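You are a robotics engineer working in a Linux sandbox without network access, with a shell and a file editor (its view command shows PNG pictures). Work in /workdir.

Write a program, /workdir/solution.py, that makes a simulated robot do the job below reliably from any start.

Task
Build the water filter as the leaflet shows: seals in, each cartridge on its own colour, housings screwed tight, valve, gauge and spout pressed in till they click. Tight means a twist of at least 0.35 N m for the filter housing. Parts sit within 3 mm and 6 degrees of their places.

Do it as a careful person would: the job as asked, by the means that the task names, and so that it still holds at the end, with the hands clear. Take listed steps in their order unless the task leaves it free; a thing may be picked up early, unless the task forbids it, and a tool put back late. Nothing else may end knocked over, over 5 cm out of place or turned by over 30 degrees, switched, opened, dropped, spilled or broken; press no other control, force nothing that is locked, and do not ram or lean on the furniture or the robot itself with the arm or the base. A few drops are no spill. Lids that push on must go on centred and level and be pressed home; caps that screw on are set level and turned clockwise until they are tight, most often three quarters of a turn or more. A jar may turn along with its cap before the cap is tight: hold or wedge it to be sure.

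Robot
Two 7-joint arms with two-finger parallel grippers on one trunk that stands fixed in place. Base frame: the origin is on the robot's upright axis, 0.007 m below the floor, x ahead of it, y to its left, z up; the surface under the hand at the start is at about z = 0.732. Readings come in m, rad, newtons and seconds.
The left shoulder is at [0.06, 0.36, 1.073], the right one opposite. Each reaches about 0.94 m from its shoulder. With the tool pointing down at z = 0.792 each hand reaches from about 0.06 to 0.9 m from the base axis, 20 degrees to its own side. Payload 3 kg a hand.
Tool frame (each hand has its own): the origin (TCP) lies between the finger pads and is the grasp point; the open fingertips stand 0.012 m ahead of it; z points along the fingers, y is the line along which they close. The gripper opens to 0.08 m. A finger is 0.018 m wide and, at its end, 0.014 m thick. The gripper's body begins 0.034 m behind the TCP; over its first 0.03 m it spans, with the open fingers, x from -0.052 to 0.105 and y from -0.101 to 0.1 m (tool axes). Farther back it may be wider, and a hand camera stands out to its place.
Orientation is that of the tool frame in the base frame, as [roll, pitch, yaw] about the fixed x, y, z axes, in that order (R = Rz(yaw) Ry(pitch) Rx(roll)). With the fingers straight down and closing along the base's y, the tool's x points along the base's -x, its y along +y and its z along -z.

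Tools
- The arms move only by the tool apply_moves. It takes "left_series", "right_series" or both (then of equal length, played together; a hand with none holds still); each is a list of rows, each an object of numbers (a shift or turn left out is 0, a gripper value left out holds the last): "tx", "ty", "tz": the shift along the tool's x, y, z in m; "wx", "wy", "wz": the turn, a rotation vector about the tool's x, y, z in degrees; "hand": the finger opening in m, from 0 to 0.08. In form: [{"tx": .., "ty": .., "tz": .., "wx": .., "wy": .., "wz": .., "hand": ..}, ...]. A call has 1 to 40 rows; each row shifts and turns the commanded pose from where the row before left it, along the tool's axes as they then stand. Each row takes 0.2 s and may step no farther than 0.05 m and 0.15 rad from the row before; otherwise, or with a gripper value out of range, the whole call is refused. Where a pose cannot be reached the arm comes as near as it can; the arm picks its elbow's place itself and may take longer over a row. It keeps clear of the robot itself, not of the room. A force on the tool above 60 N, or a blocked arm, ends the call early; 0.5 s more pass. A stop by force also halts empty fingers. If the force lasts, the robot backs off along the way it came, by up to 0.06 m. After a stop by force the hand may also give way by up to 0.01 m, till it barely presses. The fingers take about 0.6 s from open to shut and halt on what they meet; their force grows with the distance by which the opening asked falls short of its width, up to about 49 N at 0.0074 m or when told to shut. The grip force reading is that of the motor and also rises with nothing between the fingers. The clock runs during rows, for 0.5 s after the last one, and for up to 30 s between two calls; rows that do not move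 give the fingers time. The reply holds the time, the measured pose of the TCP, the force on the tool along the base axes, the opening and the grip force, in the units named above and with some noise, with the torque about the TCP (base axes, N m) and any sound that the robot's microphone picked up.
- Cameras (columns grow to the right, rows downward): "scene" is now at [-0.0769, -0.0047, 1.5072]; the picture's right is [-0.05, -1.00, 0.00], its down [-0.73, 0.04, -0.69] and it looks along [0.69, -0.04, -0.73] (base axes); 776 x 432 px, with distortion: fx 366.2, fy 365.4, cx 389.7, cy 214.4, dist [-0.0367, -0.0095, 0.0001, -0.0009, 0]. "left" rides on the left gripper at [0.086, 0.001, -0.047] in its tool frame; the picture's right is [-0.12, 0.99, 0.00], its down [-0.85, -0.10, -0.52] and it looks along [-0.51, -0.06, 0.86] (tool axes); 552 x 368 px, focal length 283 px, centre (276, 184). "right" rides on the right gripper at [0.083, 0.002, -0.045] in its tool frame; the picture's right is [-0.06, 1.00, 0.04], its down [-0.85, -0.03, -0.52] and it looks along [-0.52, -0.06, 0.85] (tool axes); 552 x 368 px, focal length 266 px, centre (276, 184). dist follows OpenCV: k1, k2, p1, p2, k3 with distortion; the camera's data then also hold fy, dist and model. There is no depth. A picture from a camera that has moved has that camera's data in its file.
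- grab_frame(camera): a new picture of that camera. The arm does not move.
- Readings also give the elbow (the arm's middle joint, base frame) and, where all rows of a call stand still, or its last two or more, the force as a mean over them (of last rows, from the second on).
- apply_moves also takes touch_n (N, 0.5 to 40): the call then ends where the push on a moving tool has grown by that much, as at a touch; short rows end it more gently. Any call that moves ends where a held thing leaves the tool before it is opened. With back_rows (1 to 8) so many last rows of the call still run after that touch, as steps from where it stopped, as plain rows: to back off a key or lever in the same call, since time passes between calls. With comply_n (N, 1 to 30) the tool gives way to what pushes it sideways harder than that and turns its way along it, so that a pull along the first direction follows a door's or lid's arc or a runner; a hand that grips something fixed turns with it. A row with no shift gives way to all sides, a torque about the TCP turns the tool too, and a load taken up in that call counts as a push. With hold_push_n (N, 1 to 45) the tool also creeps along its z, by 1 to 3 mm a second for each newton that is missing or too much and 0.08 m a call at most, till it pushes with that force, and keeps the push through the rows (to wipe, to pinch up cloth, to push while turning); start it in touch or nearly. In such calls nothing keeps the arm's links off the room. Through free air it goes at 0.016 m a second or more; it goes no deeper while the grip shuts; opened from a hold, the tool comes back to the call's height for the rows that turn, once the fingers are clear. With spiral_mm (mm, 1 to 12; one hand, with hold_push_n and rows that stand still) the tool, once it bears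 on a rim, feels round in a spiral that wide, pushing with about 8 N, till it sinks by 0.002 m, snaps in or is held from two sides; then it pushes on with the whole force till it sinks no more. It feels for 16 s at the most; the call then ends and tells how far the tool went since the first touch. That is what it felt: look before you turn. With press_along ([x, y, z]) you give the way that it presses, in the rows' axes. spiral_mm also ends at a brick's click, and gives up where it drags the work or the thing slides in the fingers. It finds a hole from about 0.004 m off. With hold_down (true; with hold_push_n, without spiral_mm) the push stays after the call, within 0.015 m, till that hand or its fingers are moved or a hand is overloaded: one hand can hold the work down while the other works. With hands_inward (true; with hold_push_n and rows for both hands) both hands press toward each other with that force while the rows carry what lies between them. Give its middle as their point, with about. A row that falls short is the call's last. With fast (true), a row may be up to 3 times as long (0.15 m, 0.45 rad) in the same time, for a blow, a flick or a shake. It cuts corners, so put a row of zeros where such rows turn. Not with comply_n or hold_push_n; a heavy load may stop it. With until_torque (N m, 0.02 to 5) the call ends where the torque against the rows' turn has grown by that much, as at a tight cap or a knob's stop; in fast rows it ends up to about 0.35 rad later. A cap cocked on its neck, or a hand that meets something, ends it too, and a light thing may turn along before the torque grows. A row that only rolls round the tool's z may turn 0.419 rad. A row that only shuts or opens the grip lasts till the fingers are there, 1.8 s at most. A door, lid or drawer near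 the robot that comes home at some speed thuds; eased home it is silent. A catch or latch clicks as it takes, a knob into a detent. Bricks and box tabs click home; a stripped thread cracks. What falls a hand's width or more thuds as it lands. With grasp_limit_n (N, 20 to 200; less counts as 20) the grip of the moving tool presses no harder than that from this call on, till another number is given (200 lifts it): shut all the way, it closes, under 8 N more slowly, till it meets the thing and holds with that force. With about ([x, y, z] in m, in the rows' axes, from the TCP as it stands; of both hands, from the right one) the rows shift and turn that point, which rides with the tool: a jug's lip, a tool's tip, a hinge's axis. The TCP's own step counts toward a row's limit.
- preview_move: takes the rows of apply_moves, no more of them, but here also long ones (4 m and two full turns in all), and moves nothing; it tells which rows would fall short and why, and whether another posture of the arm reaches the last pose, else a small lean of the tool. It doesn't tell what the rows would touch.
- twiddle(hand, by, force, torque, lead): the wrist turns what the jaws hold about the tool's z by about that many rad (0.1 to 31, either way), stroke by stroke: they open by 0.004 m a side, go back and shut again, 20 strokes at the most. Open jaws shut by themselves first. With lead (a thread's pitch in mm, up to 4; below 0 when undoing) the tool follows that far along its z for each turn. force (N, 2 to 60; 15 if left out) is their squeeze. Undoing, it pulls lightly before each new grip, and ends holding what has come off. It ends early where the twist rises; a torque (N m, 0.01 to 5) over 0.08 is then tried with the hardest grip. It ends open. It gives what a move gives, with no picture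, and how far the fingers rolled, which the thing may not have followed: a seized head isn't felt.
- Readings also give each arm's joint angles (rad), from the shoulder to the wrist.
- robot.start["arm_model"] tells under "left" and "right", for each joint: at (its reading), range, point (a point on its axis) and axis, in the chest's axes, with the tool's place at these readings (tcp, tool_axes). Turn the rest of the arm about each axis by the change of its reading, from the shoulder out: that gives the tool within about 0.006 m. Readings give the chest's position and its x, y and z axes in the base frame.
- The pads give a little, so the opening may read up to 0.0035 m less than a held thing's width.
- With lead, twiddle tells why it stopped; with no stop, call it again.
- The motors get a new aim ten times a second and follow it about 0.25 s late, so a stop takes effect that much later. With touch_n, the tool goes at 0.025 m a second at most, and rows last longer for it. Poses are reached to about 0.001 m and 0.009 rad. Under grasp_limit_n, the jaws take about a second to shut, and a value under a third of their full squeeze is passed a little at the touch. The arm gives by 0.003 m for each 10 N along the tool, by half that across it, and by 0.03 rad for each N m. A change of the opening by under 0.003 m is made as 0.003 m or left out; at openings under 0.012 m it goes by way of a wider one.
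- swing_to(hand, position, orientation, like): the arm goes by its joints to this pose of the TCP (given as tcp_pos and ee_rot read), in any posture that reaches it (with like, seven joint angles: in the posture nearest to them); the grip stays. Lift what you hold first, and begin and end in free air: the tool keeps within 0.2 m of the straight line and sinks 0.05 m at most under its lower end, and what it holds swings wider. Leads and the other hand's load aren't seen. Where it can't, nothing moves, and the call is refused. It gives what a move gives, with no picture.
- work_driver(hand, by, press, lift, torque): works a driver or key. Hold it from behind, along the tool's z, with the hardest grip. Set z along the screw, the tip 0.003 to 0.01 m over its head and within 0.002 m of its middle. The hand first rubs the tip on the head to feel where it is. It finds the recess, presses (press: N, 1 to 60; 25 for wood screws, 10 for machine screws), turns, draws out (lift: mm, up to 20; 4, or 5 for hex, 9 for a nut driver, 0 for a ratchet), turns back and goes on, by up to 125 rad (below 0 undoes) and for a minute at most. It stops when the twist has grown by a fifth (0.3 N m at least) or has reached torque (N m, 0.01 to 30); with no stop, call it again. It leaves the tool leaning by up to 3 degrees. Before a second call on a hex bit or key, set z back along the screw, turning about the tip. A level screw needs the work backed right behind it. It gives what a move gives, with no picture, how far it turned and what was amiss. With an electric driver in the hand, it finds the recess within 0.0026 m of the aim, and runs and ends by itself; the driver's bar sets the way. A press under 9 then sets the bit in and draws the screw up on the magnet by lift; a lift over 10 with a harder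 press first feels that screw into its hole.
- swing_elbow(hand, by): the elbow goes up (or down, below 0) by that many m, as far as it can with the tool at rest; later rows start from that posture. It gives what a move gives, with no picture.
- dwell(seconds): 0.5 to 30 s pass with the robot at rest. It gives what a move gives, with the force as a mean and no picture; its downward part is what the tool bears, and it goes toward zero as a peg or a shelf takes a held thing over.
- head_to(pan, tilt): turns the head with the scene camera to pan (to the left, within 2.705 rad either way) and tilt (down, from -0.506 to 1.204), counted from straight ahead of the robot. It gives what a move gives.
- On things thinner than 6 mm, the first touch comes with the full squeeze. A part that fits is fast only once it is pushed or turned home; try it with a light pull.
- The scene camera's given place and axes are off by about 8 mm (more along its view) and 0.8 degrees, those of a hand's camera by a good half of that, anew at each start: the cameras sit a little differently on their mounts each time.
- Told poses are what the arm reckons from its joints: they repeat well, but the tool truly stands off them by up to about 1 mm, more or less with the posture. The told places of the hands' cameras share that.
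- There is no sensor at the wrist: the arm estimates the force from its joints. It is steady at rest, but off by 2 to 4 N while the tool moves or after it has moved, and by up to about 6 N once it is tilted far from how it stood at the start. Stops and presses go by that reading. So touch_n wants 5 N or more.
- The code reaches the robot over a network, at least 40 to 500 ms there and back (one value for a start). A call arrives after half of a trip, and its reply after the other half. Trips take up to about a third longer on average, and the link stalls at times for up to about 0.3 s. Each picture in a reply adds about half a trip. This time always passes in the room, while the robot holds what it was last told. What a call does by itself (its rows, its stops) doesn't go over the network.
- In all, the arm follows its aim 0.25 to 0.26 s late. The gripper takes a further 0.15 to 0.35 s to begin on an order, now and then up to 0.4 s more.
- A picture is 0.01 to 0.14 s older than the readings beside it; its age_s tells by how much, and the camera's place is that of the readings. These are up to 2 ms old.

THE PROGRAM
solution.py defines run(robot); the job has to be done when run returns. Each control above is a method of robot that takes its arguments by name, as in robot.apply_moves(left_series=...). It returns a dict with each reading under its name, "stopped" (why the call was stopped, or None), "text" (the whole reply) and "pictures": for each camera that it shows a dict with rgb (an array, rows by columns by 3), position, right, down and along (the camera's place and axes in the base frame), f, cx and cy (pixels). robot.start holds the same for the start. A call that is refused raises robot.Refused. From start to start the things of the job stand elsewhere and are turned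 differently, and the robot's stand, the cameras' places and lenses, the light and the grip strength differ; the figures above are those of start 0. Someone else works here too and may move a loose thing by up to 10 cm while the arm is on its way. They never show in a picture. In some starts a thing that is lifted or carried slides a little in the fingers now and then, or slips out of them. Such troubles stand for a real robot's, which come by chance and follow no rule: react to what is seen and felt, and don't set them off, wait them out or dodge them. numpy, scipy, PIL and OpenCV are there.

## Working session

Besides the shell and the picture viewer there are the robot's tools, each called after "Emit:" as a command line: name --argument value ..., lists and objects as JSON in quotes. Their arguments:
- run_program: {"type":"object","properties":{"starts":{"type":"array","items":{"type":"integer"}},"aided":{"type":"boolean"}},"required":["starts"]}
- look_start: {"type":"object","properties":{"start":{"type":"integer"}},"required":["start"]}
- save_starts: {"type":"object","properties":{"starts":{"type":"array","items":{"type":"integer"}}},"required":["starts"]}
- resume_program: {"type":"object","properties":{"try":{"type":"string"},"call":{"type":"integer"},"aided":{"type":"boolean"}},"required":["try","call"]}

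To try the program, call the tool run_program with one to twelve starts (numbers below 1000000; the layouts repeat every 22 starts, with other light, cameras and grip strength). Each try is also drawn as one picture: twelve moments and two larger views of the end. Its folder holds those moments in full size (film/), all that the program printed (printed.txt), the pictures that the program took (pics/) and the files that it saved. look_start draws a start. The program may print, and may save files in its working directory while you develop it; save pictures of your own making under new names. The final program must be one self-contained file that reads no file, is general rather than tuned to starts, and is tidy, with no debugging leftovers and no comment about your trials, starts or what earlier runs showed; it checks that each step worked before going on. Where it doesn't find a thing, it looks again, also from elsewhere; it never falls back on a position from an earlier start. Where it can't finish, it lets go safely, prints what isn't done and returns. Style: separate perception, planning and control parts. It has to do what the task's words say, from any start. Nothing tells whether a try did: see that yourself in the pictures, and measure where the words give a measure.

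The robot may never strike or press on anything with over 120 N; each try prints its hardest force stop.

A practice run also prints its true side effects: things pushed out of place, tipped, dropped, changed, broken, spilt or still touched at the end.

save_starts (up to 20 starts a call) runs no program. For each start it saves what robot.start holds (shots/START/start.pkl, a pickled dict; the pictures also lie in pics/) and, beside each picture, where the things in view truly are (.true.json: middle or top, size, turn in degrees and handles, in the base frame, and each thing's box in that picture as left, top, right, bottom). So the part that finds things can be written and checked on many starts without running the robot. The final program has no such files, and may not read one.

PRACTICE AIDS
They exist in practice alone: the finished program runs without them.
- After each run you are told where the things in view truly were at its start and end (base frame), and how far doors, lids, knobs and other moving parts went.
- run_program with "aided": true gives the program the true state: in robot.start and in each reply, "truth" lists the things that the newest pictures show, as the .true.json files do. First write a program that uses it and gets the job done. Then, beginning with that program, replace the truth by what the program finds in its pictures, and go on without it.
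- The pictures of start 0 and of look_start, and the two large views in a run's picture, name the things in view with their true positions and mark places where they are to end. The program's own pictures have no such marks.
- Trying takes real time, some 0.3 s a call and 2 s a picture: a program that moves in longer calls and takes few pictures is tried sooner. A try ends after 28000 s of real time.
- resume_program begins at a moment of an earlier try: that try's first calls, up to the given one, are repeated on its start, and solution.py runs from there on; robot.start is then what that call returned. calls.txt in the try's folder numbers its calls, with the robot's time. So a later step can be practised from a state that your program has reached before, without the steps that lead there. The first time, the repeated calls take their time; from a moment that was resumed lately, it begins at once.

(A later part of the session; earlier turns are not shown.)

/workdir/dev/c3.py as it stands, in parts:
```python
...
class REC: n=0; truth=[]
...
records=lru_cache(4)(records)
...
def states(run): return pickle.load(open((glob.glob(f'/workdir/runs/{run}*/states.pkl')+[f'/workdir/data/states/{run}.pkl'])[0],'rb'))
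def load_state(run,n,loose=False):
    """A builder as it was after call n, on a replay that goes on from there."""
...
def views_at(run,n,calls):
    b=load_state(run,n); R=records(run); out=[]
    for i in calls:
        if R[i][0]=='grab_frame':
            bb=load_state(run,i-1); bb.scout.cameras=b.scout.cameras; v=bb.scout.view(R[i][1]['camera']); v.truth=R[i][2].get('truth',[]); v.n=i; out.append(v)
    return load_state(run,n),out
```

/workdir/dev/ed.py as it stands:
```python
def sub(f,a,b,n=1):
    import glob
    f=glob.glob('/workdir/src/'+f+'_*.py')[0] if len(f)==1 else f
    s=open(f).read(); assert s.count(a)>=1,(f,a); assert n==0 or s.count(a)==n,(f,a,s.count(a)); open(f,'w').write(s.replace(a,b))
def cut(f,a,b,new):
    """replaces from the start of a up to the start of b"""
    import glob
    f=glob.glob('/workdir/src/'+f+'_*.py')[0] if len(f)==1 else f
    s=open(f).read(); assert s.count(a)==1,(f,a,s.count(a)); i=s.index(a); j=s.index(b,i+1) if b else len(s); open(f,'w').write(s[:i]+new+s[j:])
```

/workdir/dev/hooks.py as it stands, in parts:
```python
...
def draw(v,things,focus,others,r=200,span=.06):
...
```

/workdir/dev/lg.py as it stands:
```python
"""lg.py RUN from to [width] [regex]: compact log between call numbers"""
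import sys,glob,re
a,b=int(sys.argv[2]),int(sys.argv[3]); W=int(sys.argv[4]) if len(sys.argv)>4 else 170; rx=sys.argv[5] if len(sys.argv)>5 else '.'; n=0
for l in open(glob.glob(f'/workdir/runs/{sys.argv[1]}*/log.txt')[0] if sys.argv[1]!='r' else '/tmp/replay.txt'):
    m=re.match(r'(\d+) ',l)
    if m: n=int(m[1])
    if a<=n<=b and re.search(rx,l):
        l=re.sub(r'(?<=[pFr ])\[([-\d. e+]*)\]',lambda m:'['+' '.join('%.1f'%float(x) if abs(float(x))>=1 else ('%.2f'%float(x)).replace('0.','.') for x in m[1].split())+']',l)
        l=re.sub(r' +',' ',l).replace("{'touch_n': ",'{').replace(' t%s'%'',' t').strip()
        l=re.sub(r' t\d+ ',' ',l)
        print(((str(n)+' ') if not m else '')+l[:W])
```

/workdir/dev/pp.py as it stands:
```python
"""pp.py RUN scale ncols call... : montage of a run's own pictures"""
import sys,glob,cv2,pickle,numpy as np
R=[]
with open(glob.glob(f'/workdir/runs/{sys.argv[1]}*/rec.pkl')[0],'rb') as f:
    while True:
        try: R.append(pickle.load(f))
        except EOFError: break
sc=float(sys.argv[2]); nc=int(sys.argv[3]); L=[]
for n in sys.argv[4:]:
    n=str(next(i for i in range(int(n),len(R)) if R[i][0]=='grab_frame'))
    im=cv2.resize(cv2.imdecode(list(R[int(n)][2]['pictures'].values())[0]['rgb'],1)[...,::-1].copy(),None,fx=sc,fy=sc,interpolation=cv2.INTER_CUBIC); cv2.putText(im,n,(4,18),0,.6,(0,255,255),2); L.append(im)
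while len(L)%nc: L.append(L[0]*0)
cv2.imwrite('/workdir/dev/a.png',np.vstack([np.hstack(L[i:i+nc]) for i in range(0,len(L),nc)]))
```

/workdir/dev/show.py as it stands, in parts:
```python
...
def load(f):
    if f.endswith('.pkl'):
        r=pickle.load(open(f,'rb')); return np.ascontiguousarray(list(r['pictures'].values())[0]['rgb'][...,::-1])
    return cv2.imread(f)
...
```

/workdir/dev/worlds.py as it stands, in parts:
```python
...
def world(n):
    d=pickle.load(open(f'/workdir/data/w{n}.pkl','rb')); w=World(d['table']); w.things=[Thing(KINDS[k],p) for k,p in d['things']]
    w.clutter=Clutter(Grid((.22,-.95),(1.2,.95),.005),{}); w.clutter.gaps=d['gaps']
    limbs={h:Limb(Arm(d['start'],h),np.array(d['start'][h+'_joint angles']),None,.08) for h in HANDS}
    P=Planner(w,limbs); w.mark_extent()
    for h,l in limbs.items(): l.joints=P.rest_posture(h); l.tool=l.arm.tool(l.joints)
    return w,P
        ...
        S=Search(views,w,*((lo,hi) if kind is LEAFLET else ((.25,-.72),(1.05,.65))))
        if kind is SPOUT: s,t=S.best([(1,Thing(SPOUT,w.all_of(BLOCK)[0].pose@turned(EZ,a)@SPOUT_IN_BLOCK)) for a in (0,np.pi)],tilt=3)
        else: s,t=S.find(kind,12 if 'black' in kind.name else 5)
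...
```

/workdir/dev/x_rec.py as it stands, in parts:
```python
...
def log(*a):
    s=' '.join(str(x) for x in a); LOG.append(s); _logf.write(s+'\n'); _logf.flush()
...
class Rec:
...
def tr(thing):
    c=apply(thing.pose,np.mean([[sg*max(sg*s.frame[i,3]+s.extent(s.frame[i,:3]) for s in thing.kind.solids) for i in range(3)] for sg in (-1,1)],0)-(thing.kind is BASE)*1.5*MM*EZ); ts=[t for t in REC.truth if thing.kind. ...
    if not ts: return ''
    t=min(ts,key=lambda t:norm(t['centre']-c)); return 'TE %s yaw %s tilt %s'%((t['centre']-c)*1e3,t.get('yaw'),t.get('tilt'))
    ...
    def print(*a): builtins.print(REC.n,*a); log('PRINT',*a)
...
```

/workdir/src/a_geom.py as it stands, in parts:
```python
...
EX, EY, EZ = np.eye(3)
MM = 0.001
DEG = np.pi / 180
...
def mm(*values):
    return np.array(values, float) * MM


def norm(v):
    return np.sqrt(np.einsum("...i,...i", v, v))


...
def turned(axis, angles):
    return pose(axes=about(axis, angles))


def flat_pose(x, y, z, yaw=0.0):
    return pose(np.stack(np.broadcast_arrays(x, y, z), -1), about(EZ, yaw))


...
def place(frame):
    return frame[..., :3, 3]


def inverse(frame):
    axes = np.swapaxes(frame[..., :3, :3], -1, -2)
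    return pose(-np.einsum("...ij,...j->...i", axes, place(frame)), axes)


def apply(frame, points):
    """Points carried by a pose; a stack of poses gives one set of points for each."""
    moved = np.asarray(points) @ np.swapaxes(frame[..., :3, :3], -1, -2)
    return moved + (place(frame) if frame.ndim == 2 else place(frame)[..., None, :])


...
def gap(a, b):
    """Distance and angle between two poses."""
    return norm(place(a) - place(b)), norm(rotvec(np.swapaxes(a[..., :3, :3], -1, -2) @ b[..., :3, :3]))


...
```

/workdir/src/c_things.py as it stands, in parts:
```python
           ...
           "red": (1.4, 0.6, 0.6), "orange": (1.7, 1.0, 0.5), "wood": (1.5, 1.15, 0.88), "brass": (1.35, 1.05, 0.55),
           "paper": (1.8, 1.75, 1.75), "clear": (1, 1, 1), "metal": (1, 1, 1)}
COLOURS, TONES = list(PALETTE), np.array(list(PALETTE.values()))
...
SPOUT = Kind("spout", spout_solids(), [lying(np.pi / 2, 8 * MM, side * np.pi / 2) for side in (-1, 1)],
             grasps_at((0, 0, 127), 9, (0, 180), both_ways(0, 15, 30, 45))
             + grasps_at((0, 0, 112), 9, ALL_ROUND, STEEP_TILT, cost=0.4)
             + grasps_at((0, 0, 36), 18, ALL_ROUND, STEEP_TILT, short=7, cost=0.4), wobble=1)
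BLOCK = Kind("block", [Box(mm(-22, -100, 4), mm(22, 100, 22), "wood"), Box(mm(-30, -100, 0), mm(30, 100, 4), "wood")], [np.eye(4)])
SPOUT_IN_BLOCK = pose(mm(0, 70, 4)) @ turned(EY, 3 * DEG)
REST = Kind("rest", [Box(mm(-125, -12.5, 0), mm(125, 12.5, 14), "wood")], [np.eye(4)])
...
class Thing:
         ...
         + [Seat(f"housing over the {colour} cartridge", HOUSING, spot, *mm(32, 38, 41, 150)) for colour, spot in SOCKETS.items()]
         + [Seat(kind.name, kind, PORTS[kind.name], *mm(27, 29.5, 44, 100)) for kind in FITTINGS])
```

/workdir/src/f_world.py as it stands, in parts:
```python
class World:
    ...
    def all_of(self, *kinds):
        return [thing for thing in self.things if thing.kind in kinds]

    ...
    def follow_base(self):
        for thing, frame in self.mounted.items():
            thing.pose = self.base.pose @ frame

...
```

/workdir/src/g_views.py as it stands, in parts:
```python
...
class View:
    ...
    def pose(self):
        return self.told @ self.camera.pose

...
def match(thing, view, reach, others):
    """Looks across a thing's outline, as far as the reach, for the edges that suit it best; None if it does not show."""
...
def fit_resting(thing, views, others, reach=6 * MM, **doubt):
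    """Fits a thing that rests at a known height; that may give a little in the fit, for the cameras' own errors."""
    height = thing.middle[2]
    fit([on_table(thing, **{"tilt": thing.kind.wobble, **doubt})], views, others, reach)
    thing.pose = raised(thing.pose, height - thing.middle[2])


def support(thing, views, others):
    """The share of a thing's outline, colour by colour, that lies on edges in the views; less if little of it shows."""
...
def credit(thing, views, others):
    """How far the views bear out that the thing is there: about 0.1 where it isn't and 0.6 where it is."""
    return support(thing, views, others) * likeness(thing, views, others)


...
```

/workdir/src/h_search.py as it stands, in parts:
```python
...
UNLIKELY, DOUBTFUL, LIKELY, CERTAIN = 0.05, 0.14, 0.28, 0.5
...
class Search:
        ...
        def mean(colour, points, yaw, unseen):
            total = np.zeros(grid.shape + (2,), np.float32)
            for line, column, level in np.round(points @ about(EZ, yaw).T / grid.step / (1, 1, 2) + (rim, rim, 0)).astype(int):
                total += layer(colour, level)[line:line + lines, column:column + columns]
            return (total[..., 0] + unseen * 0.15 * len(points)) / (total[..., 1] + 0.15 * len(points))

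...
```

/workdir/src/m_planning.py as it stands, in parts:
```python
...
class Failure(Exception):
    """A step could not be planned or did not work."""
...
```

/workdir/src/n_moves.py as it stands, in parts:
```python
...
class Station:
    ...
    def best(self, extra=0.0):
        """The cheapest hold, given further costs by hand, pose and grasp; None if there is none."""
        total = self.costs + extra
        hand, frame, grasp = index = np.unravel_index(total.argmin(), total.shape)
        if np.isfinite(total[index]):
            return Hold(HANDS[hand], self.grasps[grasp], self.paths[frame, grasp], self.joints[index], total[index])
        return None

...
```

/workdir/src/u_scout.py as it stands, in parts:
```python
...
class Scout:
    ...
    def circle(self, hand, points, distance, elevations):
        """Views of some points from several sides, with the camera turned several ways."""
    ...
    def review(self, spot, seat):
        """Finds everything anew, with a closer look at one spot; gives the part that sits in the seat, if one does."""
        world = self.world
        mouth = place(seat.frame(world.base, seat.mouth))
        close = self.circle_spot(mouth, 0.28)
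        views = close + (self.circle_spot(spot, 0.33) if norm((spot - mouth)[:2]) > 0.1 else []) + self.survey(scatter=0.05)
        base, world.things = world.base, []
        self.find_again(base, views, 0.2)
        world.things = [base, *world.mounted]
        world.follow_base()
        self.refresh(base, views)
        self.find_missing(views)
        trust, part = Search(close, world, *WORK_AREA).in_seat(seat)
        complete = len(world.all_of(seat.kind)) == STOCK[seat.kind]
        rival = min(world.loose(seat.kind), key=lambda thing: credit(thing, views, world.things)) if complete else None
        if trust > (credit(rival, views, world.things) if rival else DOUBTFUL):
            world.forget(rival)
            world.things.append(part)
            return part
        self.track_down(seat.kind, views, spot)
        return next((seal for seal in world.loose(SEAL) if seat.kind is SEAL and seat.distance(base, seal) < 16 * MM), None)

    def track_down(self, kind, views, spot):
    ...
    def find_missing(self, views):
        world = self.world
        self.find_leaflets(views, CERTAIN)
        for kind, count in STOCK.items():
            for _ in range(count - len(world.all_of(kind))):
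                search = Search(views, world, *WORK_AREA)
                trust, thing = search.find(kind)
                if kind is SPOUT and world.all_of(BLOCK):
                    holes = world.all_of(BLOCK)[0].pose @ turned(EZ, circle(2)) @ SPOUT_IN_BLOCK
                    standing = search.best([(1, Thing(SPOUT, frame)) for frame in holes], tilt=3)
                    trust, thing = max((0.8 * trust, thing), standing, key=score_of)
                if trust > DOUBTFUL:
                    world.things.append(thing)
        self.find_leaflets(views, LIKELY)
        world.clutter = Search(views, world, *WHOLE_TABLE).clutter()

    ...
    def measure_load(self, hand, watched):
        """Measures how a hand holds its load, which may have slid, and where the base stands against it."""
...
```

View /workdir/dev/a.png

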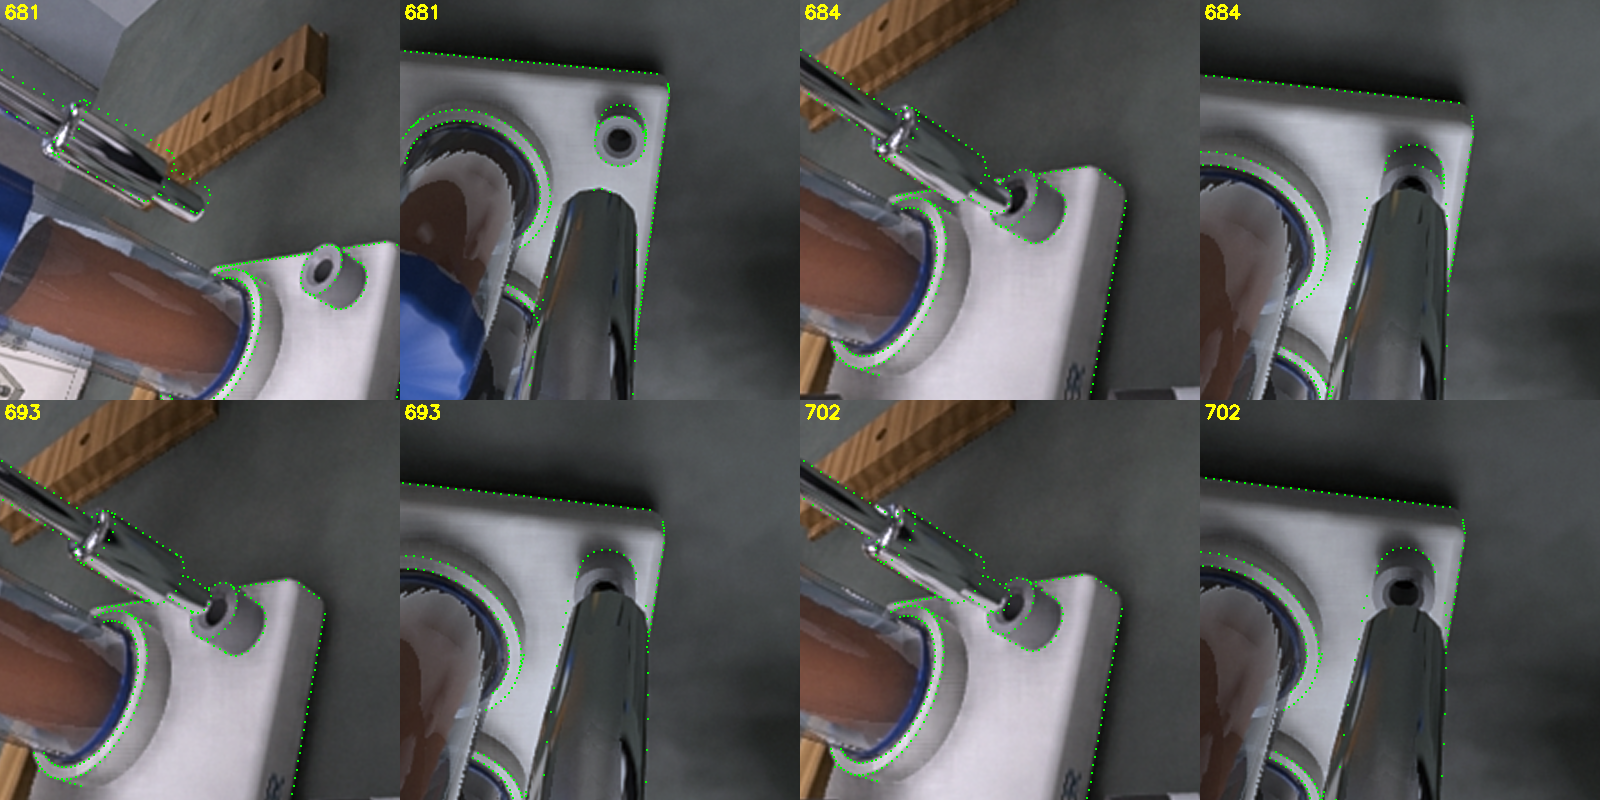

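```bash
cd /workdir; for r in 032_start24 033_start22 033_start25 034_start7 037_start5 038_start8 038_start10 038_start31; do echo "== $r"; python dev/lg.py $r 0 2000 215 | awk '/relocate spout/{f=1} f&&/relocate spout|refresh spout|load slid|spiral|stopped|PRINT|grip 17/{print} f&&/grip 17/{exit}' | sed 's/ d \[[^]]*\]//; s/| base.*//; s/F changed.*//; s/ F\[.*T\[[^]]*\]//' | cut -c1-190; done
```

```text
== 032_start24
622 relocate spout moved [.59 -.94 .25] 2.2deg TE [-.48 -.59 .96] yaw -97.0 tilt 3
626 refresh spout moved [.00 -.57 -.08] 0.2deg sup 0.41 like 0.65 TE [-.49 -.02 1.0] yaw -97.0 tilt 3
634 load slid [-.70 -.23 .31] r[-.19 1.1 .70] in base [117.7 -43.1 100.1] r[-.04 -1.4 -.78] sup [.53 .48 .72 .69] TE [-.47 -.01 .59] yaw -121.0 tilt 1 
637 load slid [.60 -.16 1.3] r[-.10 -.75 .32] in base [113.0 -44.6 47.4] r[-.25 1.0 -.63] sup [.51 .49 .68 .69] TE [-.52 .32 1.3] yaw -120.0 tilt 1 
640 load slid [.08 -.06 -.27] r[-.00 .08 .05] in base [115.1 -44.2 49.3] r[-.18 -.01 .12] sup [.53 .47 .69 .69] TE [-.64 .40 1.9] yaw -120.0 tilt 0 
642 r grip 17 p[468.8 124.5 895.0] w17.0
== 033_start22
646 relocate spout moved [-.59 .89 .00] 2.5deg TE [1.9 -1.2 2.5] yaw -107.0 tilt 3
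650 refresh spout moved [-1.6 -4.3 .00] 2.9deg sup 0.37 like 0.55 TE [3.6 3.1 2.5] yaw -107.0 tilt 3
658 load slid [-4.7 .09 -1.9] r[-.38 -.24 -.55] in base [110.0 -44.9 101.7] r[-.34 .10 .44] sup [.45 .49 .73 .64] TE [.47 -1.2 .13] yaw 158.0 tilt 0 
662 load slid [.08 -.05 -.25] r[-.00 -.05 .02] in base [115.3 -43.7 100.2] r[.06 -.02 .12] sup [.43 .48 .74 .65] TE [.54 -.59 -.45] yaw 158.0 tilt 1 
665 load slid [.15 .53 .46] r[.51 -.26 -.89] in base [114.8 -43.4 48.9] r[.57 .23 .97] sup [.35 .48 .75 .63] TE [.28 -.71 .00] yaw 158.0 tilt 1 
667 r grip 17 p[454.2 191.1 889.5] w17.0
== 033_start25
617 relocate spout moved [-1.0 1.7 .00] 4.1deg TE [1.7 -.01 2.9] yaw -113.0 tilt 3
620 refresh spout moved [3.0 -1.8 .00] 1.6deg sup 0.41 like 0.64 TE [-1.2 1.8 2.9] yaw -113.0 tilt 3
629 load slid [-1.7 -.96 -.89] r[-.17 .49 -.64] in base [113.0 -44.4 101.4] r[-.24 -.49 .59] sup [.61 .45 .73 .69] TE [.17 .71 .79] yaw 175.0 tilt 1 
632 load slid [2.1 .42 -1.2] r[.26 -1.5 -.56] in base [113.6 -43.9 50.1] r[.10 1.5 .65] sup [.48 .45 .70 .73] TE [.78 .71 .04] yaw 175.0 tilt 0 
635 load slid [.25 -.87 .26] r[-.58 -.17 1.2] in base [115.1 -43.4 49.0] r[-.17 .18 -1.0] sup [.46 .44 .70 .72] TE [1.3 .57 .46] yaw 174.0 tilt 2 
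637 r grip 17 p[412.2 -149.2 888.9] w16.9
== 034_start7
1080 relocate spout moved [-1.3 -.29 .00] 1.5deg TE [-.57 .20 2.3] yaw 109.0 tilt 3
1084 refresh spout moved [.98 .41 .00] 1.1deg sup 0.45 like 0.84 TE [-1.5 -.20 2.3] yaw 109.0 tilt 3
1100 load slid [-.25 .18 -1.7] r[.44 .33 .56] in base [115.0 -42.5 101.2] r[.95 -.51 -.04] sup [.55 .42 .76 .55] TE [.35 .21 .24] yaw 18.0 tilt 1 
1103 load slid [-.12 .22 1.5] r[.06 -.53 -.13] in base [114.3 -44.4 47.8] r[-.19 .66 .13] sup [.52 .44 .76 .67] TE [.50 .02 2.2] yaw 17.0 tilt 1 
1105 r grip 17 p[903.9 -187.5 888.4] w16.6
== 037_start5
625 relocate spout moved [-.99 -.32 .00] 2.6deg TE [1.8 .53 2.1] yaw -81.0 tilt 3
629 refresh spout moved [2.4 -1.8 .00] 3.1deg sup 0.46 like 0.57 TE [-.50 2.3 2.1] yaw -81.0 tilt 3
639 load slid [-1.3 -1.5 -.72] r[-.05 -.17 1.7] in base [112.5 -42.2 100.6] r[-.02 .43 -1.5] sup [.35 .33 .64 .66] TE [.69 1.5 1.1] yaw -171.0 tilt 1 
642 load slid [-1.2 1.3 -5.3] r[-.32 -1.4 -1.4] in base [111.2 -46.5 54.6] r[-.52 1.3 .93] sup [.36 .34 .64 .67] TE [-.85 .34 -3.5] yaw -170.0 tilt 0 
645 load slid [.10 .08 -.31] r[.02 -.21 -.13] in base [114.5 -44.4 49.0] r[-.08 .03 .55] sup [.37 .33 .62 .66] TE [-1.4 -.53 -3.5] yaw -171.0 tilt 1 
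647 r grip 17 p[436.0 90.3 884.7] w16.9
== 038_start8
866 relocate spout moved [-1.3 .00 .00] 1.3deg TE [.89 .21 2.3] yaw 101.0 tilt 3
872 refresh spout moved [-.37 2.6 .00] 0.2deg sup 0.45 like 0.49 TE [1.3 -2.4 2.3] yaw 101.0 tilt 3
880 load slid [2.5 -1.9 -2.4] r[-.69 .26 .41] in base [113.1 -43.8 102.9] r[.69 .17 -.61] sup [.52 .32 .74 .63] TE [-.97 .08 -1.2] yaw 87.0 tilt 0 
883 load slid [-.27 -.14 -.22] r[-.25 .14 .78] in base [113.5 -43.3 49.1] r[.41 .30 -.81] sup [.51 .35 .73 .64] TE [-1.6 -.34 -1.3] yaw 87.0 tilt 1 
886 load slid [-.05 -.01 -.60] r[-.01 .15 -.04] in base [115.2 -44.1 49.2] r[-.08 -.01 .24] sup [.49 .36 .74 .65] TE [-1.5 -.46 -1.6] yaw 88.0 tilt 1 
888 r grip 17 p[768.6 -50.4 887.7] w17.0
== 038_start10
627 relocate spout moved [-2.3 -.50 .00] 5.7deg TE [-.35 -.10 2.3] yaw -74.0 tilt 3
631 refresh spout moved [.84 -1.1 .00] 1.0deg sup 0.43 like 0.56 TE [-1.1 1.1 2.3] yaw -74.0 tilt 3
639 load slid [1.8 -.16 -3.3] r[-.09 -.34 -.81] in base [114.2 -44.0 102.6] r[.13 -.47 .81] sup [.52 .47 .70 .54] TE [.55 -.81 -.14] yaw -13.0 tilt 0 
642 load slid [-.64 .06 .88] r[.06 .28 1.5] in base [114.9 -44.0 48.7] r[-.13 .60 -1.6] sup [.48 .48 .65 .57] TE [-.45 -.57 .24] yaw -14.0 tilt 1 
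644 r grip 17 p[687.8 -56.2 874.2] w16.9
== 038_start31
719 relocate spout moved [-.48 .39 .00] 1.2deg TE [.93 .19 1.6] yaw 93.0 tilt 3
725 refresh spout moved [1.6 1.1 .00] 2.7deg sup 0.50 like 0.67 TE [-.50 -.88 1.6] yaw 93.0 tilt 3
732 load slid [.69 -.02 .34] r[-.06 -1.5 -.86] in base [118.2 -43.8 98.9] r[-.16 -1.7 1.4] sup [.51 .42] TE [-.68 .44 1.4] yaw -32.0 tilt 1 
734 load slid [-2.0 -.18 .81] r[.07 1.0 .50] in base [114.8 -44.7 49.5] r[-.20 1.1 -.81] sup [.53 .45] TE [-2.2 1.1 2.1] yaw -34.0 tilt 1 
736 r grip 17 p[850.6 -282.1 892.1] w16.9Traceback (most recent call last):
  File "/workdir/dev/lg.py", line 11, in <module>
    print(((str(n)+' ') if not m else '')+l[:W])
    ~~~~~^^^^^^^^^^^^^^^^^^^^^^^^^^^^^^^^^^^^^^^
BrokenPipeError: [Errno 32] Broken pipe
Exception ignored on flushing sys.stdout:
BrokenPipeError: [Errno 32] Broken pipe
```

```bash
cd /workdir/dev; cat > /tmp/t.py <<'E'
exec(open('/workdir/dev/c3.py').read())
import re
for run in '032_start24 033_start22 033_start25 034_start7 037_start5 038_start8 038_start10 038_start31 038_start6'.split():
    R=records(run); got=0
    for n,k,r in R:
        if n=='grab_frame':
            T={t['name']:t for t in r.get('truth',[])}
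            if 'swan neck spout' in T and 'fittings block' in T and not got:
                s,b=T['swan neck spout'],T['fittings block']; got=1
                if run=='032_start24': print(s,b)
                f=flat_pose(*b['centre'][:2],b['foot_top_z'][0],s['yaw']*DEG); print(run,apply(inverse(f),np.array(s['centre']))*1e3,(np.array(s['foot_top_z'])-f[2,3])*1e3,s['yaw'],b['yaw'],s['tilt'])
            if 'swan neck spout' in T and 'filter base' in T: last=T
    s,b=last['swan neck spout'],last['filter base']; f=flat_pose(*b['centre'][:2],b['foot_top_z'][0],b['yaw']*DEG); print('    end',apply(inverse(f),np.array(s['centre']))*1e3,(np.array(s['foot_top_z'])-f[2,3])*1e3,s['yaw'],b['yaw'],s['tilt'])
E
OMP_NUM_THREADS=1 python /tmp/t.py; cd ..; python dev/pp.py 038_start10 1 3 638 639 641 642 646 648
```

```text
{'name': 'swan neck spout', 'centre': [0.825, -0.148, 0.817], 'size': [0.073, 0.018, 0.156], 'yaw': -97.0, 'tilt': 3, 'foot_top_z': [0.737, 0.896]} {'name': 'fittings block', 'centre': [0.759, -0.109, 0.745], 'size': [0.06, 0.2, 0.022], 'yaw': -97.0, 'tilt': 0, 'foot_top_z': [0.734, 0.756]}
032_start24 [30.67 70.26 83.  ] [  3. 162.] -97.0 -97.0 3
    end [142.83 -43.4  106.  ] [ 28. 184.] -120.0 -120.0 0
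033_start22 [30.57 71.04 83.  ] [  4. 162.] -107.0 -107.0 3
    end [142.45 -43.83 106.  ] [ 28. 184.] 156.0 157.0 0
033_start25 [29.92 70.28 83.  ] [  3. 162.] -113.0 -113.0 3
    end [142.42 -44.36 106.  ] [ 28. 184.] 174.0 174.0 0
034_start7 [31.09 69.81 83.  ] [  3. 162.] 108.0 108.0 3
    end [142.33 -44.14 106.  ] [ 28. 184.] 18.0 18.0 0
037_start5 [31.33 69.96 83.  ] [  4. 163.] -81.0 -81.0 3
    end [143.05 -42.91 106.  ] [ 28. 184.] -170.0 -171.0 0
038_start8 [31.04 69.06 83.  ] [  3. 162.] 102.0 102.0 3
    end [143.48 -43.55 106.  ] [ 28. 184.] 87.0 87.0 0
038_start10 [30.56 70.3  83.  ] [  4. 162.] -74.0 -74.0 3
    end [142.34 -44.38 106.  ] [ 28. 184.] -13.0 -12.0 0
038_start31 [31.68 69.44 82.  ] [  3. 162.] 93.0 93.0 3
    end [142.31 -44.71 106.  ] [ 28. 183.] -33.0 -33.0 0
038_start6 [30.17 70.28 83.  ] [  3. 162.] -94.0 -94.0 3
    end [137.59  45.76   8.  ] [-5. 20.] 54.0 -108.0 93
```

View /workdir/dev/a.png

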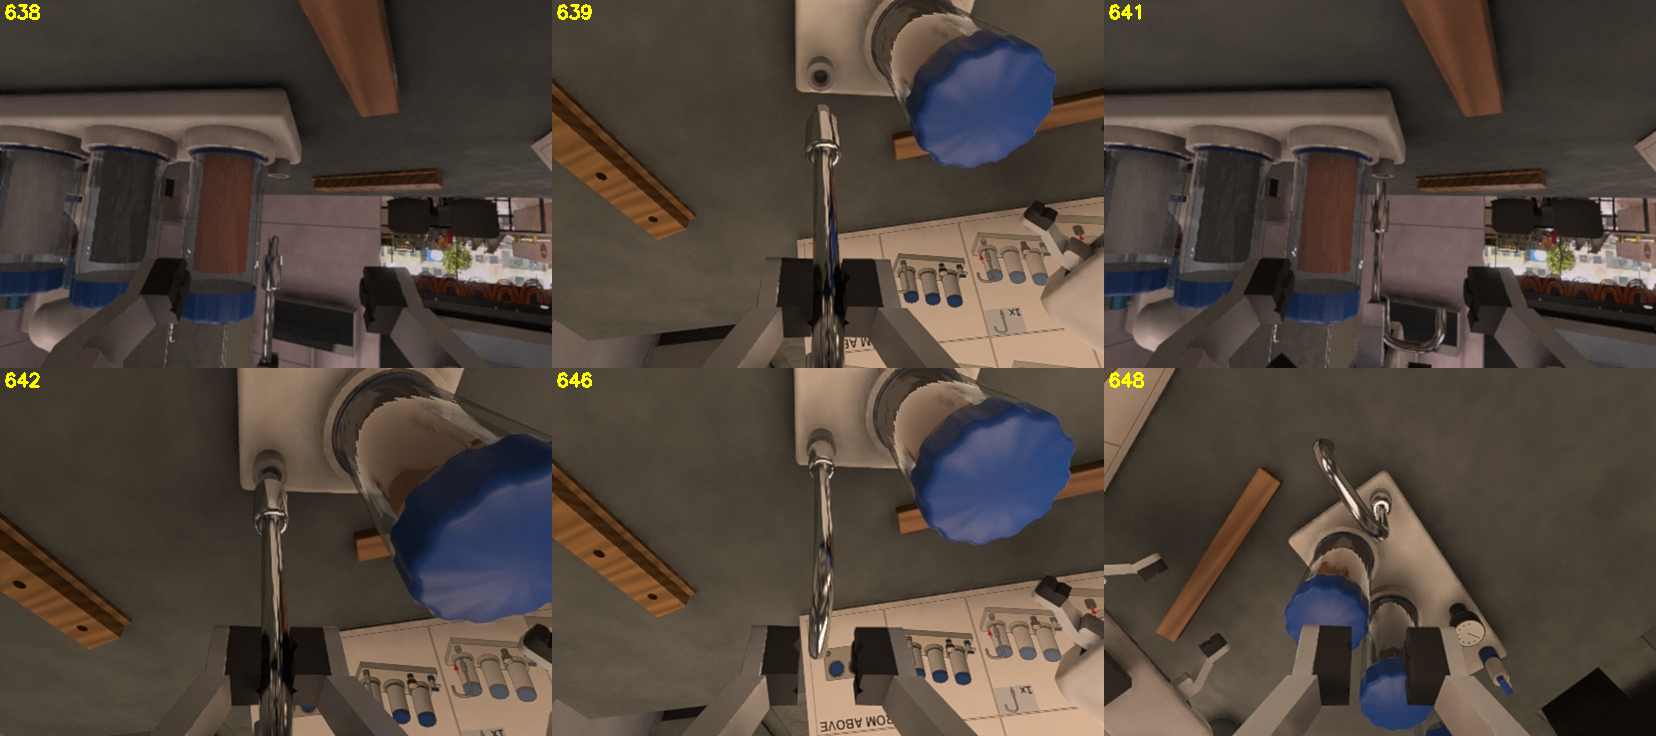

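```bash
cd /workdir/dev; cat > /tmp/t.py <<'E'
exec(open('/workdir/dev/c3.py').read())
ims=[]
for run in '032_start24 033_start22 033_start25 037_start5 038_start8 038_start10'.split():
    R=records(run); n=0
    for l in open(glob.glob(f'/workdir/runs/{run}*/log.txt')[0]):
        if l[0].isdigit(): n=int(l.split()[0])
        if 'relocate spout' in l: break
    b,V=views_at(run,n,range(n-6,n+1)); w=b.world; bl=w.all_of(BLOCK)[0]; s=w.all_of(SPOUT)[0]; REC.truth=sum([v.truth for v in V],[]); print(run,tr(bl))
    fit_resting(bl,V,w.things,4*MM); holes=bl.pose@turned(EZ,circle(2))@pose(mm(-1,70,6.5))@turned(EY,3*DEG)
    s.pose=min(holes,key=lambda h:gap(h,s.pose)[0]); print('   ',tr(bl),tr(s))
    for v in V[-2:]: ims.append(draw(v,[s],apply(s.pose,mm(0,0,40)),w.things,span=.035))
cv2.imwrite('a.png',np.vstack([np.hstack(ims[i:i+4]) for i in range(0,12,4)]))
E
OMP_NUM_THREADS=1 python /tmp/t.py
```

```text
032_start24 TE [-0.18 -0.49 -1.36] yaw -97.0 tilt 0
    TE [-0.7  -1.25 -1.36] yaw -97.0 tilt 0 TE [-0.2  -0.76 -1.25] yaw -97.0 tilt 3
033_start22 TE [ 0.9  -0.47 -0.1 ] yaw -107.0 tilt 0
    TE [ 0.27 -0.25 -0.1 ] yaw -107.0 tilt 0 TE [ 0.94 -0.79  0.  ] yaw -107.0 tilt 3
033_start25 TE [0.07 0.44 0.3 ] yaw -113.0 tilt 0
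    TE [0.4  0.13 0.3 ] yaw -113.0 tilt 0 TE [0.75 0.59 0.4 ] yaw -113.0 tilt 3
037_start5 TE [ 1.01  1.1  -0.5 ] yaw -81.0 tilt 0
    TE [ 0.39  1.01 -0.5 ] yaw -81.0 tilt 0 TE [ 0.4   0.35 -0.4 ] yaw -81.0 tilt 3
038_start8 TE [-0.42  0.06 -0.3 ] yaw 101.0 tilt 0
    TE [-0.5  -0.11 -0.3 ] yaw 101.0 tilt 0 TE [ 0.19 -0.53 -0.2 ] yaw 101.0 tilt 3
038_start10 TE [-0.4  -0.28 -0.3 ] yaw -74.0 tilt 0
    TE [-0.61 -0.62 -0.3 ] yaw -74.0 tilt 0 TE [-0.39 -0.33 -0.2 ] yaw -74.0 tilt 3
```

View /workdir/dev/a.png

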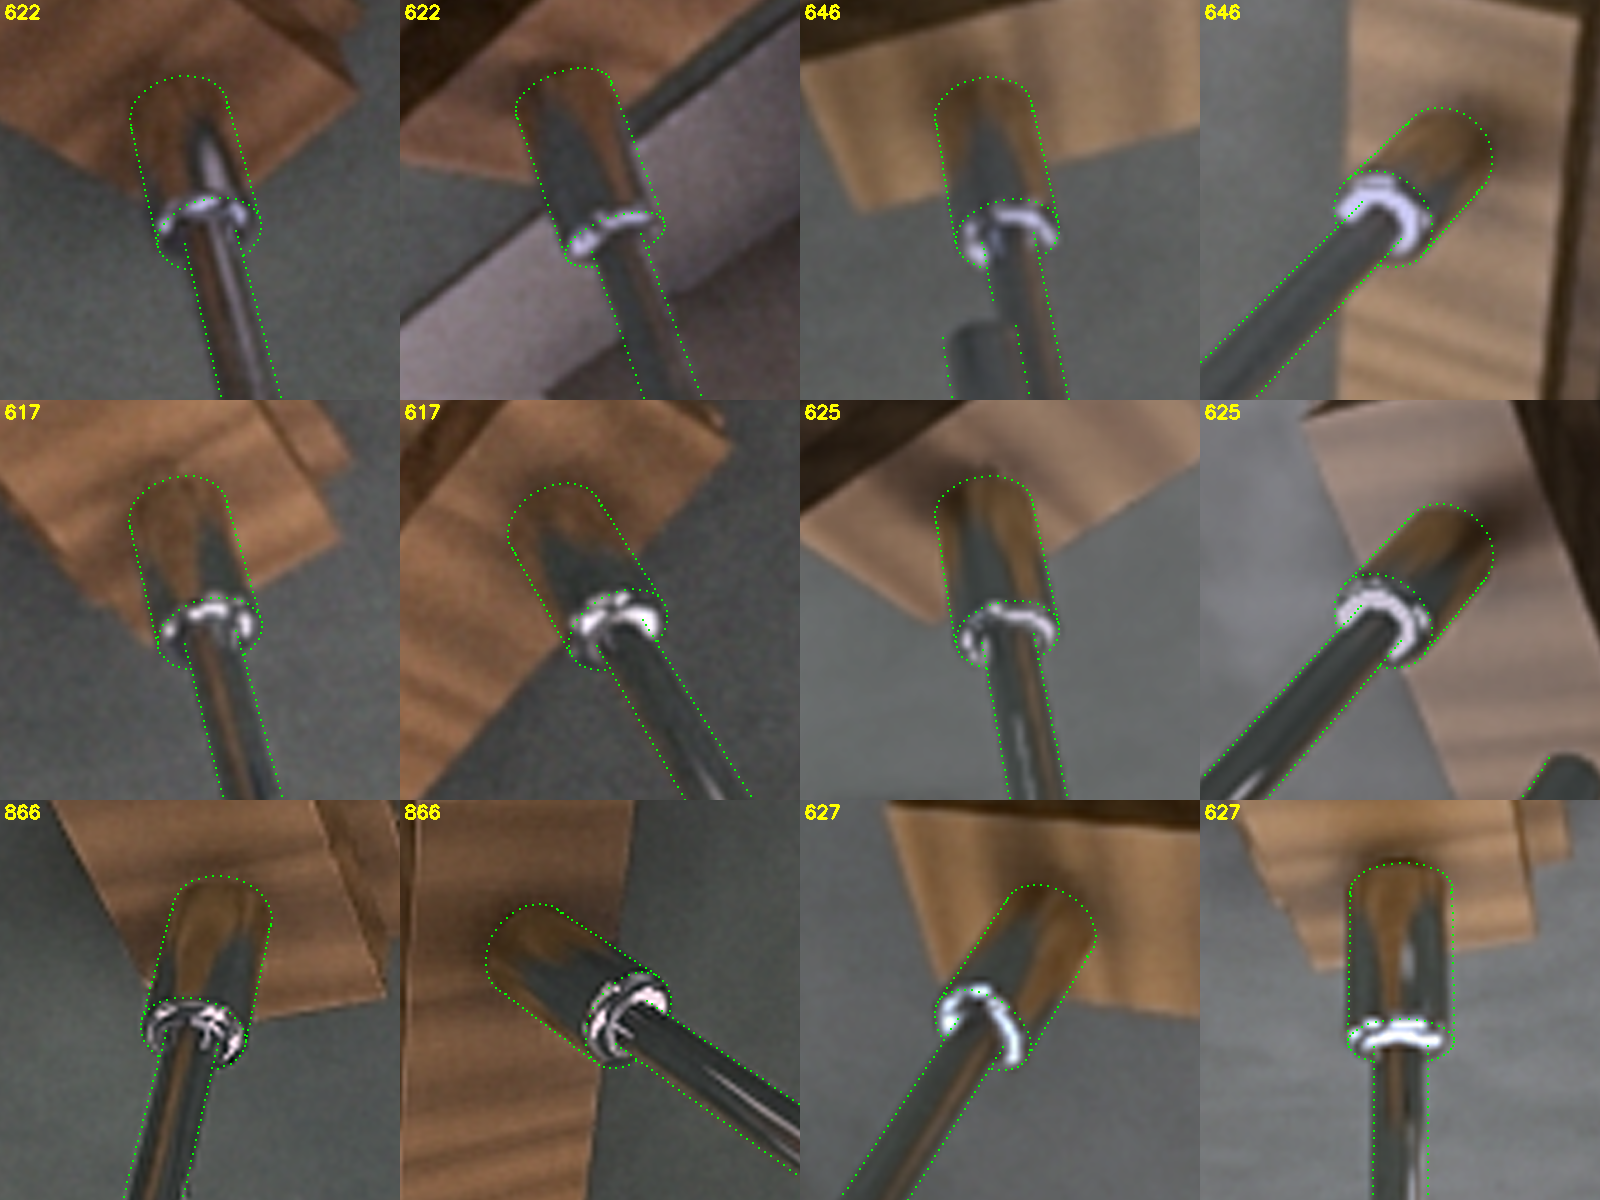

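```bash
cd /workdir/dev; cat > /tmp/e.py <<'E'
import sys; sys.path.insert(0,'/workdir/dev')
from ed import *
sub('c','''"clear": (1, 1, 1), "metal": (1, 1, 1)}''','''"clear": (1, 1, 1), "metal": (0.65, 0.65, 0.65)}''')
sub('c','''SPOUT_IN_BLOCK = pose(mm(0, 70, 4)) @ turned(EY, 3 * DEG)''','''SPOUT_IN_BLOCK = turned(EZ, circle(2)) @ pose(mm(-1, 70, 6.5)) @ turned(EY, 3 * DEG)''')
sub('c','''*mm(27, 29.5, 44, 100)''','''*mm(28, 30, 44, 100)''')
sub('u','''                    holes = world.all_of(BLOCK)[0].pose @ turned(EZ, circle(2)) @ SPOUT_IN_BLOCK
                    standing = search.best([(1, Thing(SPOUT, frame)) for frame in holes], tilt=3)
''','''                    standing = search.best([(1, Thing(SPOUT, frame)) for frame in world.all_of(BLOCK)[0].pose @ SPOUT_IN_BLOCK], tilt=3)
''')
sub('u','''            world.follow_base()
        if credit(thing, views, world.things) < UNLIKELY:
            raise Failure(f"the {thing.kind.name} is not where it was")
''','''            world.follow_base()
            if thing.kind is SPOUT:
                self.place_by_block(thing, views)
        if credit(thing, views, world.things) < UNLIKELY and support(thing, views, world.things) < 0.33:
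            raise Failure(f"the {thing.kind.name} is not where it was")

    def place_by_block(self, spout, views):
        """Places a spout that stands in the block by the block, which shows far better than chrome."""
        for block in self.world.all_of(BLOCK):
            fit_resting(block, views, self.world.things, 4 * MM)
            spout.pose = next((frame for frame in block.pose @ SPOUT_IN_BLOCK
                               if norm(apply(frame, SPOUT.middle) - spout.middle) < 9 * MM), spout.pose)
''')
E
python /tmp/e.py; sed -i 's/w.all_of(BLOCK)\[0\].pose@turned(EZ,a)@SPOUT_IN_BLOCK)) for a in (0,np.pi)/w.all_of(BLOCK)[0].pose@f)) for f in SPOUT_IN_BLOCK/' worlds.py; grep -n SPOUT_IN_BLOCK *.py | cut -c1-120
cat > b3.py <<'E'
"""measure_load on the spout; errors in the spout's frame"""
exec(open('/workdir/dev/c3.py').read())
import re
exec(os.environ.get('PRE',''))
allE=[]
for run in A or '032_start24 033_start22 033_start25 034_start7 037_start5 038_start6 038_start8 038_start10 038_start31'.split():
    R=records(run); n=0; calls=[]
    for l in open(glob.glob(f'/workdir/runs/{run}*/log.txt')[0]):
        m=re.match(r'(\d+) ',l); n=int(m[1]) if m else n
        if 'load slid' in l: calls.append(n)
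    out=[]
    for n in calls:
        watched=R[n-1][0]=='grab_frame'; S=states(run)[n-1-watched]; hand=R[n][1]['camera']
        if S['things'][S['limbs'][hand][3]][0]!='spout': continue
        b=load_state(run,n-1-watched);  l=b.rig.limbs[hand]; w=b.world
        if out: l.grasp=replace(l.grasp,frame=last)
        V=b.scout.measure_load(hand,watched); last=l.grasp.frame
        REC.truth=R[n][2]['truth']+(R[n-1][2]['truth'] if watched else [])
        g=lambda t: np.array([float(x) for x in tr(t).split('[')[1].split(']')[0].split()]) if tr(t) else np.zeros(3)
        e=(g(l.load)-g(w.base))@l.load.pose[:3,:3]; allE.append(e); out.append('%s tip%s'%(e.round(1),(place(inverse(last))*1e3).round(1)))
    print(run,'turn0' if last[0,0]>0 else 'turn180',*out)
print(np.sqrt(np.mean(np.square(allE),0)),np.abs(allE).max(0))
E
export OMP_NUM_THREADS=1; python b3.py > /tmp/o1.txt & PRE='TONES[-1]=1' python b3.py; wait; cat /tmp/o1.txt
```

```text
p4.py:11:        if kind is SPOUT: s,t=S.best([(1,Thing(SPOUT,w.all_of(BLOCK)[0].pose@turned(EZ,a)@SPOUT_IN_BLOCK)) for 
worlds.py:18:        if kind is SPOUT: s,t=S.best([(1,Thing(SPOUT,w.all_of(BLOCK)[0].pose@f)) for f in SPOUT_IN_BLOCK],t
032_start24 turn0 [-0.9 -0.7 -0.9] tip[  2.1   0.4 126. ] [-1.1 -0.6 -1.4] tip[  1.1   0.3 126.1] [-0.9 -0.7 -0.1] tip[  0.8   0.3 126.6]
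033_start22 turn0 [ 0.2  1.6 -0.4] tip[ -5.1   0.8 125.4] [ 0.7  1.4 -0.9] tip[ -5.2   1.  125.3] [ 0.1  1.1 -0.4] tip[ -5.6   0.5 125.5]
033_start25 turn0 [-0.8 -0.4 -0.9] tip[ -0.7  -0.3 125.4] [-1.2 -0.4 -1.6] tip[ -1.8  -0.3 124.2] [-1.5 -0.6  0.9] tip[ -2.1  -0.4 126.6]
034_start7 turn0 [ 0.5  0.5 -0.2] tip[-63.1  -1.3 108.6] [0.6 0.3 1.7] tip[-64.2  -1.  109.6]
037_start5 turn0 [-1.  -1.1  0.8] tip[ -1.6  -1.4 126.3] [ 1.   0.1 -3.7] tip[ -5.9   0.7 120.9] [ 1.6  0.4 -3.7] tip[ -6.2   0.7 120.5]
038_start6 turn0 [-2.1 -0.5 -0.8] tip[  0.9  -3.9 126. ] [-1.7 -1.9  3. ] tip[ -0.6  -7.4 129. ] [-1.8 -2.4  3. ] tip[  0.2  -7.7 128.9] [-1.6 -2.   4.4] tip[ -0.7  -6.9 129.9] [-1.7 -2.1  3.5] tip[  0.   -7.7 129.2] [-2.3 -1.6  4.9] tip[  2.7  -7.4 130.1] [-2.3 -2.3  5.4] tip[  2.8  -8.3 131. ]
038_start8 turn180 [ 1.5  1.2 -1.7] tip[  3.   -0.4 124.6] [ 0.8  1.6 -1.8] tip[  3.    0.1 124.3] [ 0.6  1.3 -2.1] tip[  3.3   0.1 123.7]
038_start10 turn180 [ 0.4  0.  -0.6] tip[  1.    0.  123.7] [-0.6  0.  -0.2] tip[  1.   -0.  124.6]
038_start31 turn180 [-0.8 -0.1  0.6] tip[ 30.4  -0.4 123.8] [-2.5 -0.6  1.3] tip[ 30.6  -0.4 124.1]
[1.34 1.22 2.36] [2.5  2.37 5.37]
032_start24 turn0 [-0.9 -0.7  2.5] tip[  1.9   0.4 129.4] [-1.  -0.5  3.9] tip[  0.9   0.6 131.5] [-0.9 -0.7  5.2] tip[  1.4   0.5 132. ]
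033_start22 turn0 [ 0.7  1.5 -0.2] tip[ -5.5   0.5 125.7] [ 0.3  1.1 -1.2] tip[ -5.4   0.7 124.7] [ 0.6  1.1 -0.9] tip[ -5.6   0.5 125.2]
033_start25 turn0 [-0.6 -0.7 -1. ] tip[ -1.1  -0.5 125.2] [-0.1 -0.5  0.3] tip[ -1.4  -0.5 126.6] [-0.7 -0.7  0.7] tip[ -1.3  -0.5 126.9]
034_start7 turn0 [ 0.3  0.9 -2. ] tip[-62.3  -0.6 106.9] [-0.4  0.5 -0.2] tip[-63.3  -0.9 107.2]
037_start5 turn0 [-0.4  1.2 -2.2] tip[ -1.7   3.7 123.4] [-1.6 -0.5  1. ] tip[ -4.4  -0.2 125.3] [-0.5 -0.3  0.4] tip[ -3.5  -0.8 125. ]
038_start6 turn0 [ 2.7  1.6 -2.8] tip[ -5.    0.9 123.9] [0.7 1.1 0.2] tip[ -0.3   0.1 127.3] [-0.8  0.5  0.7] tip[  3.4  -0.6 128. ] [-2.2 -2.6  1.1] tip[  5.9  -7.4 128.1] [-2.3 -2.3  0.7] tip[  5.9  -7.3 127.8] [-2.3 -1.9  0.6] tip[  8.1  -7.5 127.1] [-2.  -2.  -1.1] tip[  8.1  -7.1 126. ]
038_start8 turn180 [ 1.2 -0.1 -1.8] tip[  2.9  -0.2 124.4] [ 0.9  1.5 -2.2] tip[  3.3   0.3 123.9] [ 0.7  1.7 -2.2] tip[  3.3   0.4 123.6]
038_start10 turn180 [ 0.4 -0.  -0.6] tip[  1.2   0.1 123.7] [-0.7  0.  -0.5] tip[  1.3  -0.  124.2]
038_start31 turn180 [-1.4  0.6  0.9] tip[ 30.5  -0.4 123.8] [-2.1 -0.1  0.9] tip[ 30.6  -0.4 123.8]
[1.26 1.18 1.78] [2.67 2.6  5.19]
```

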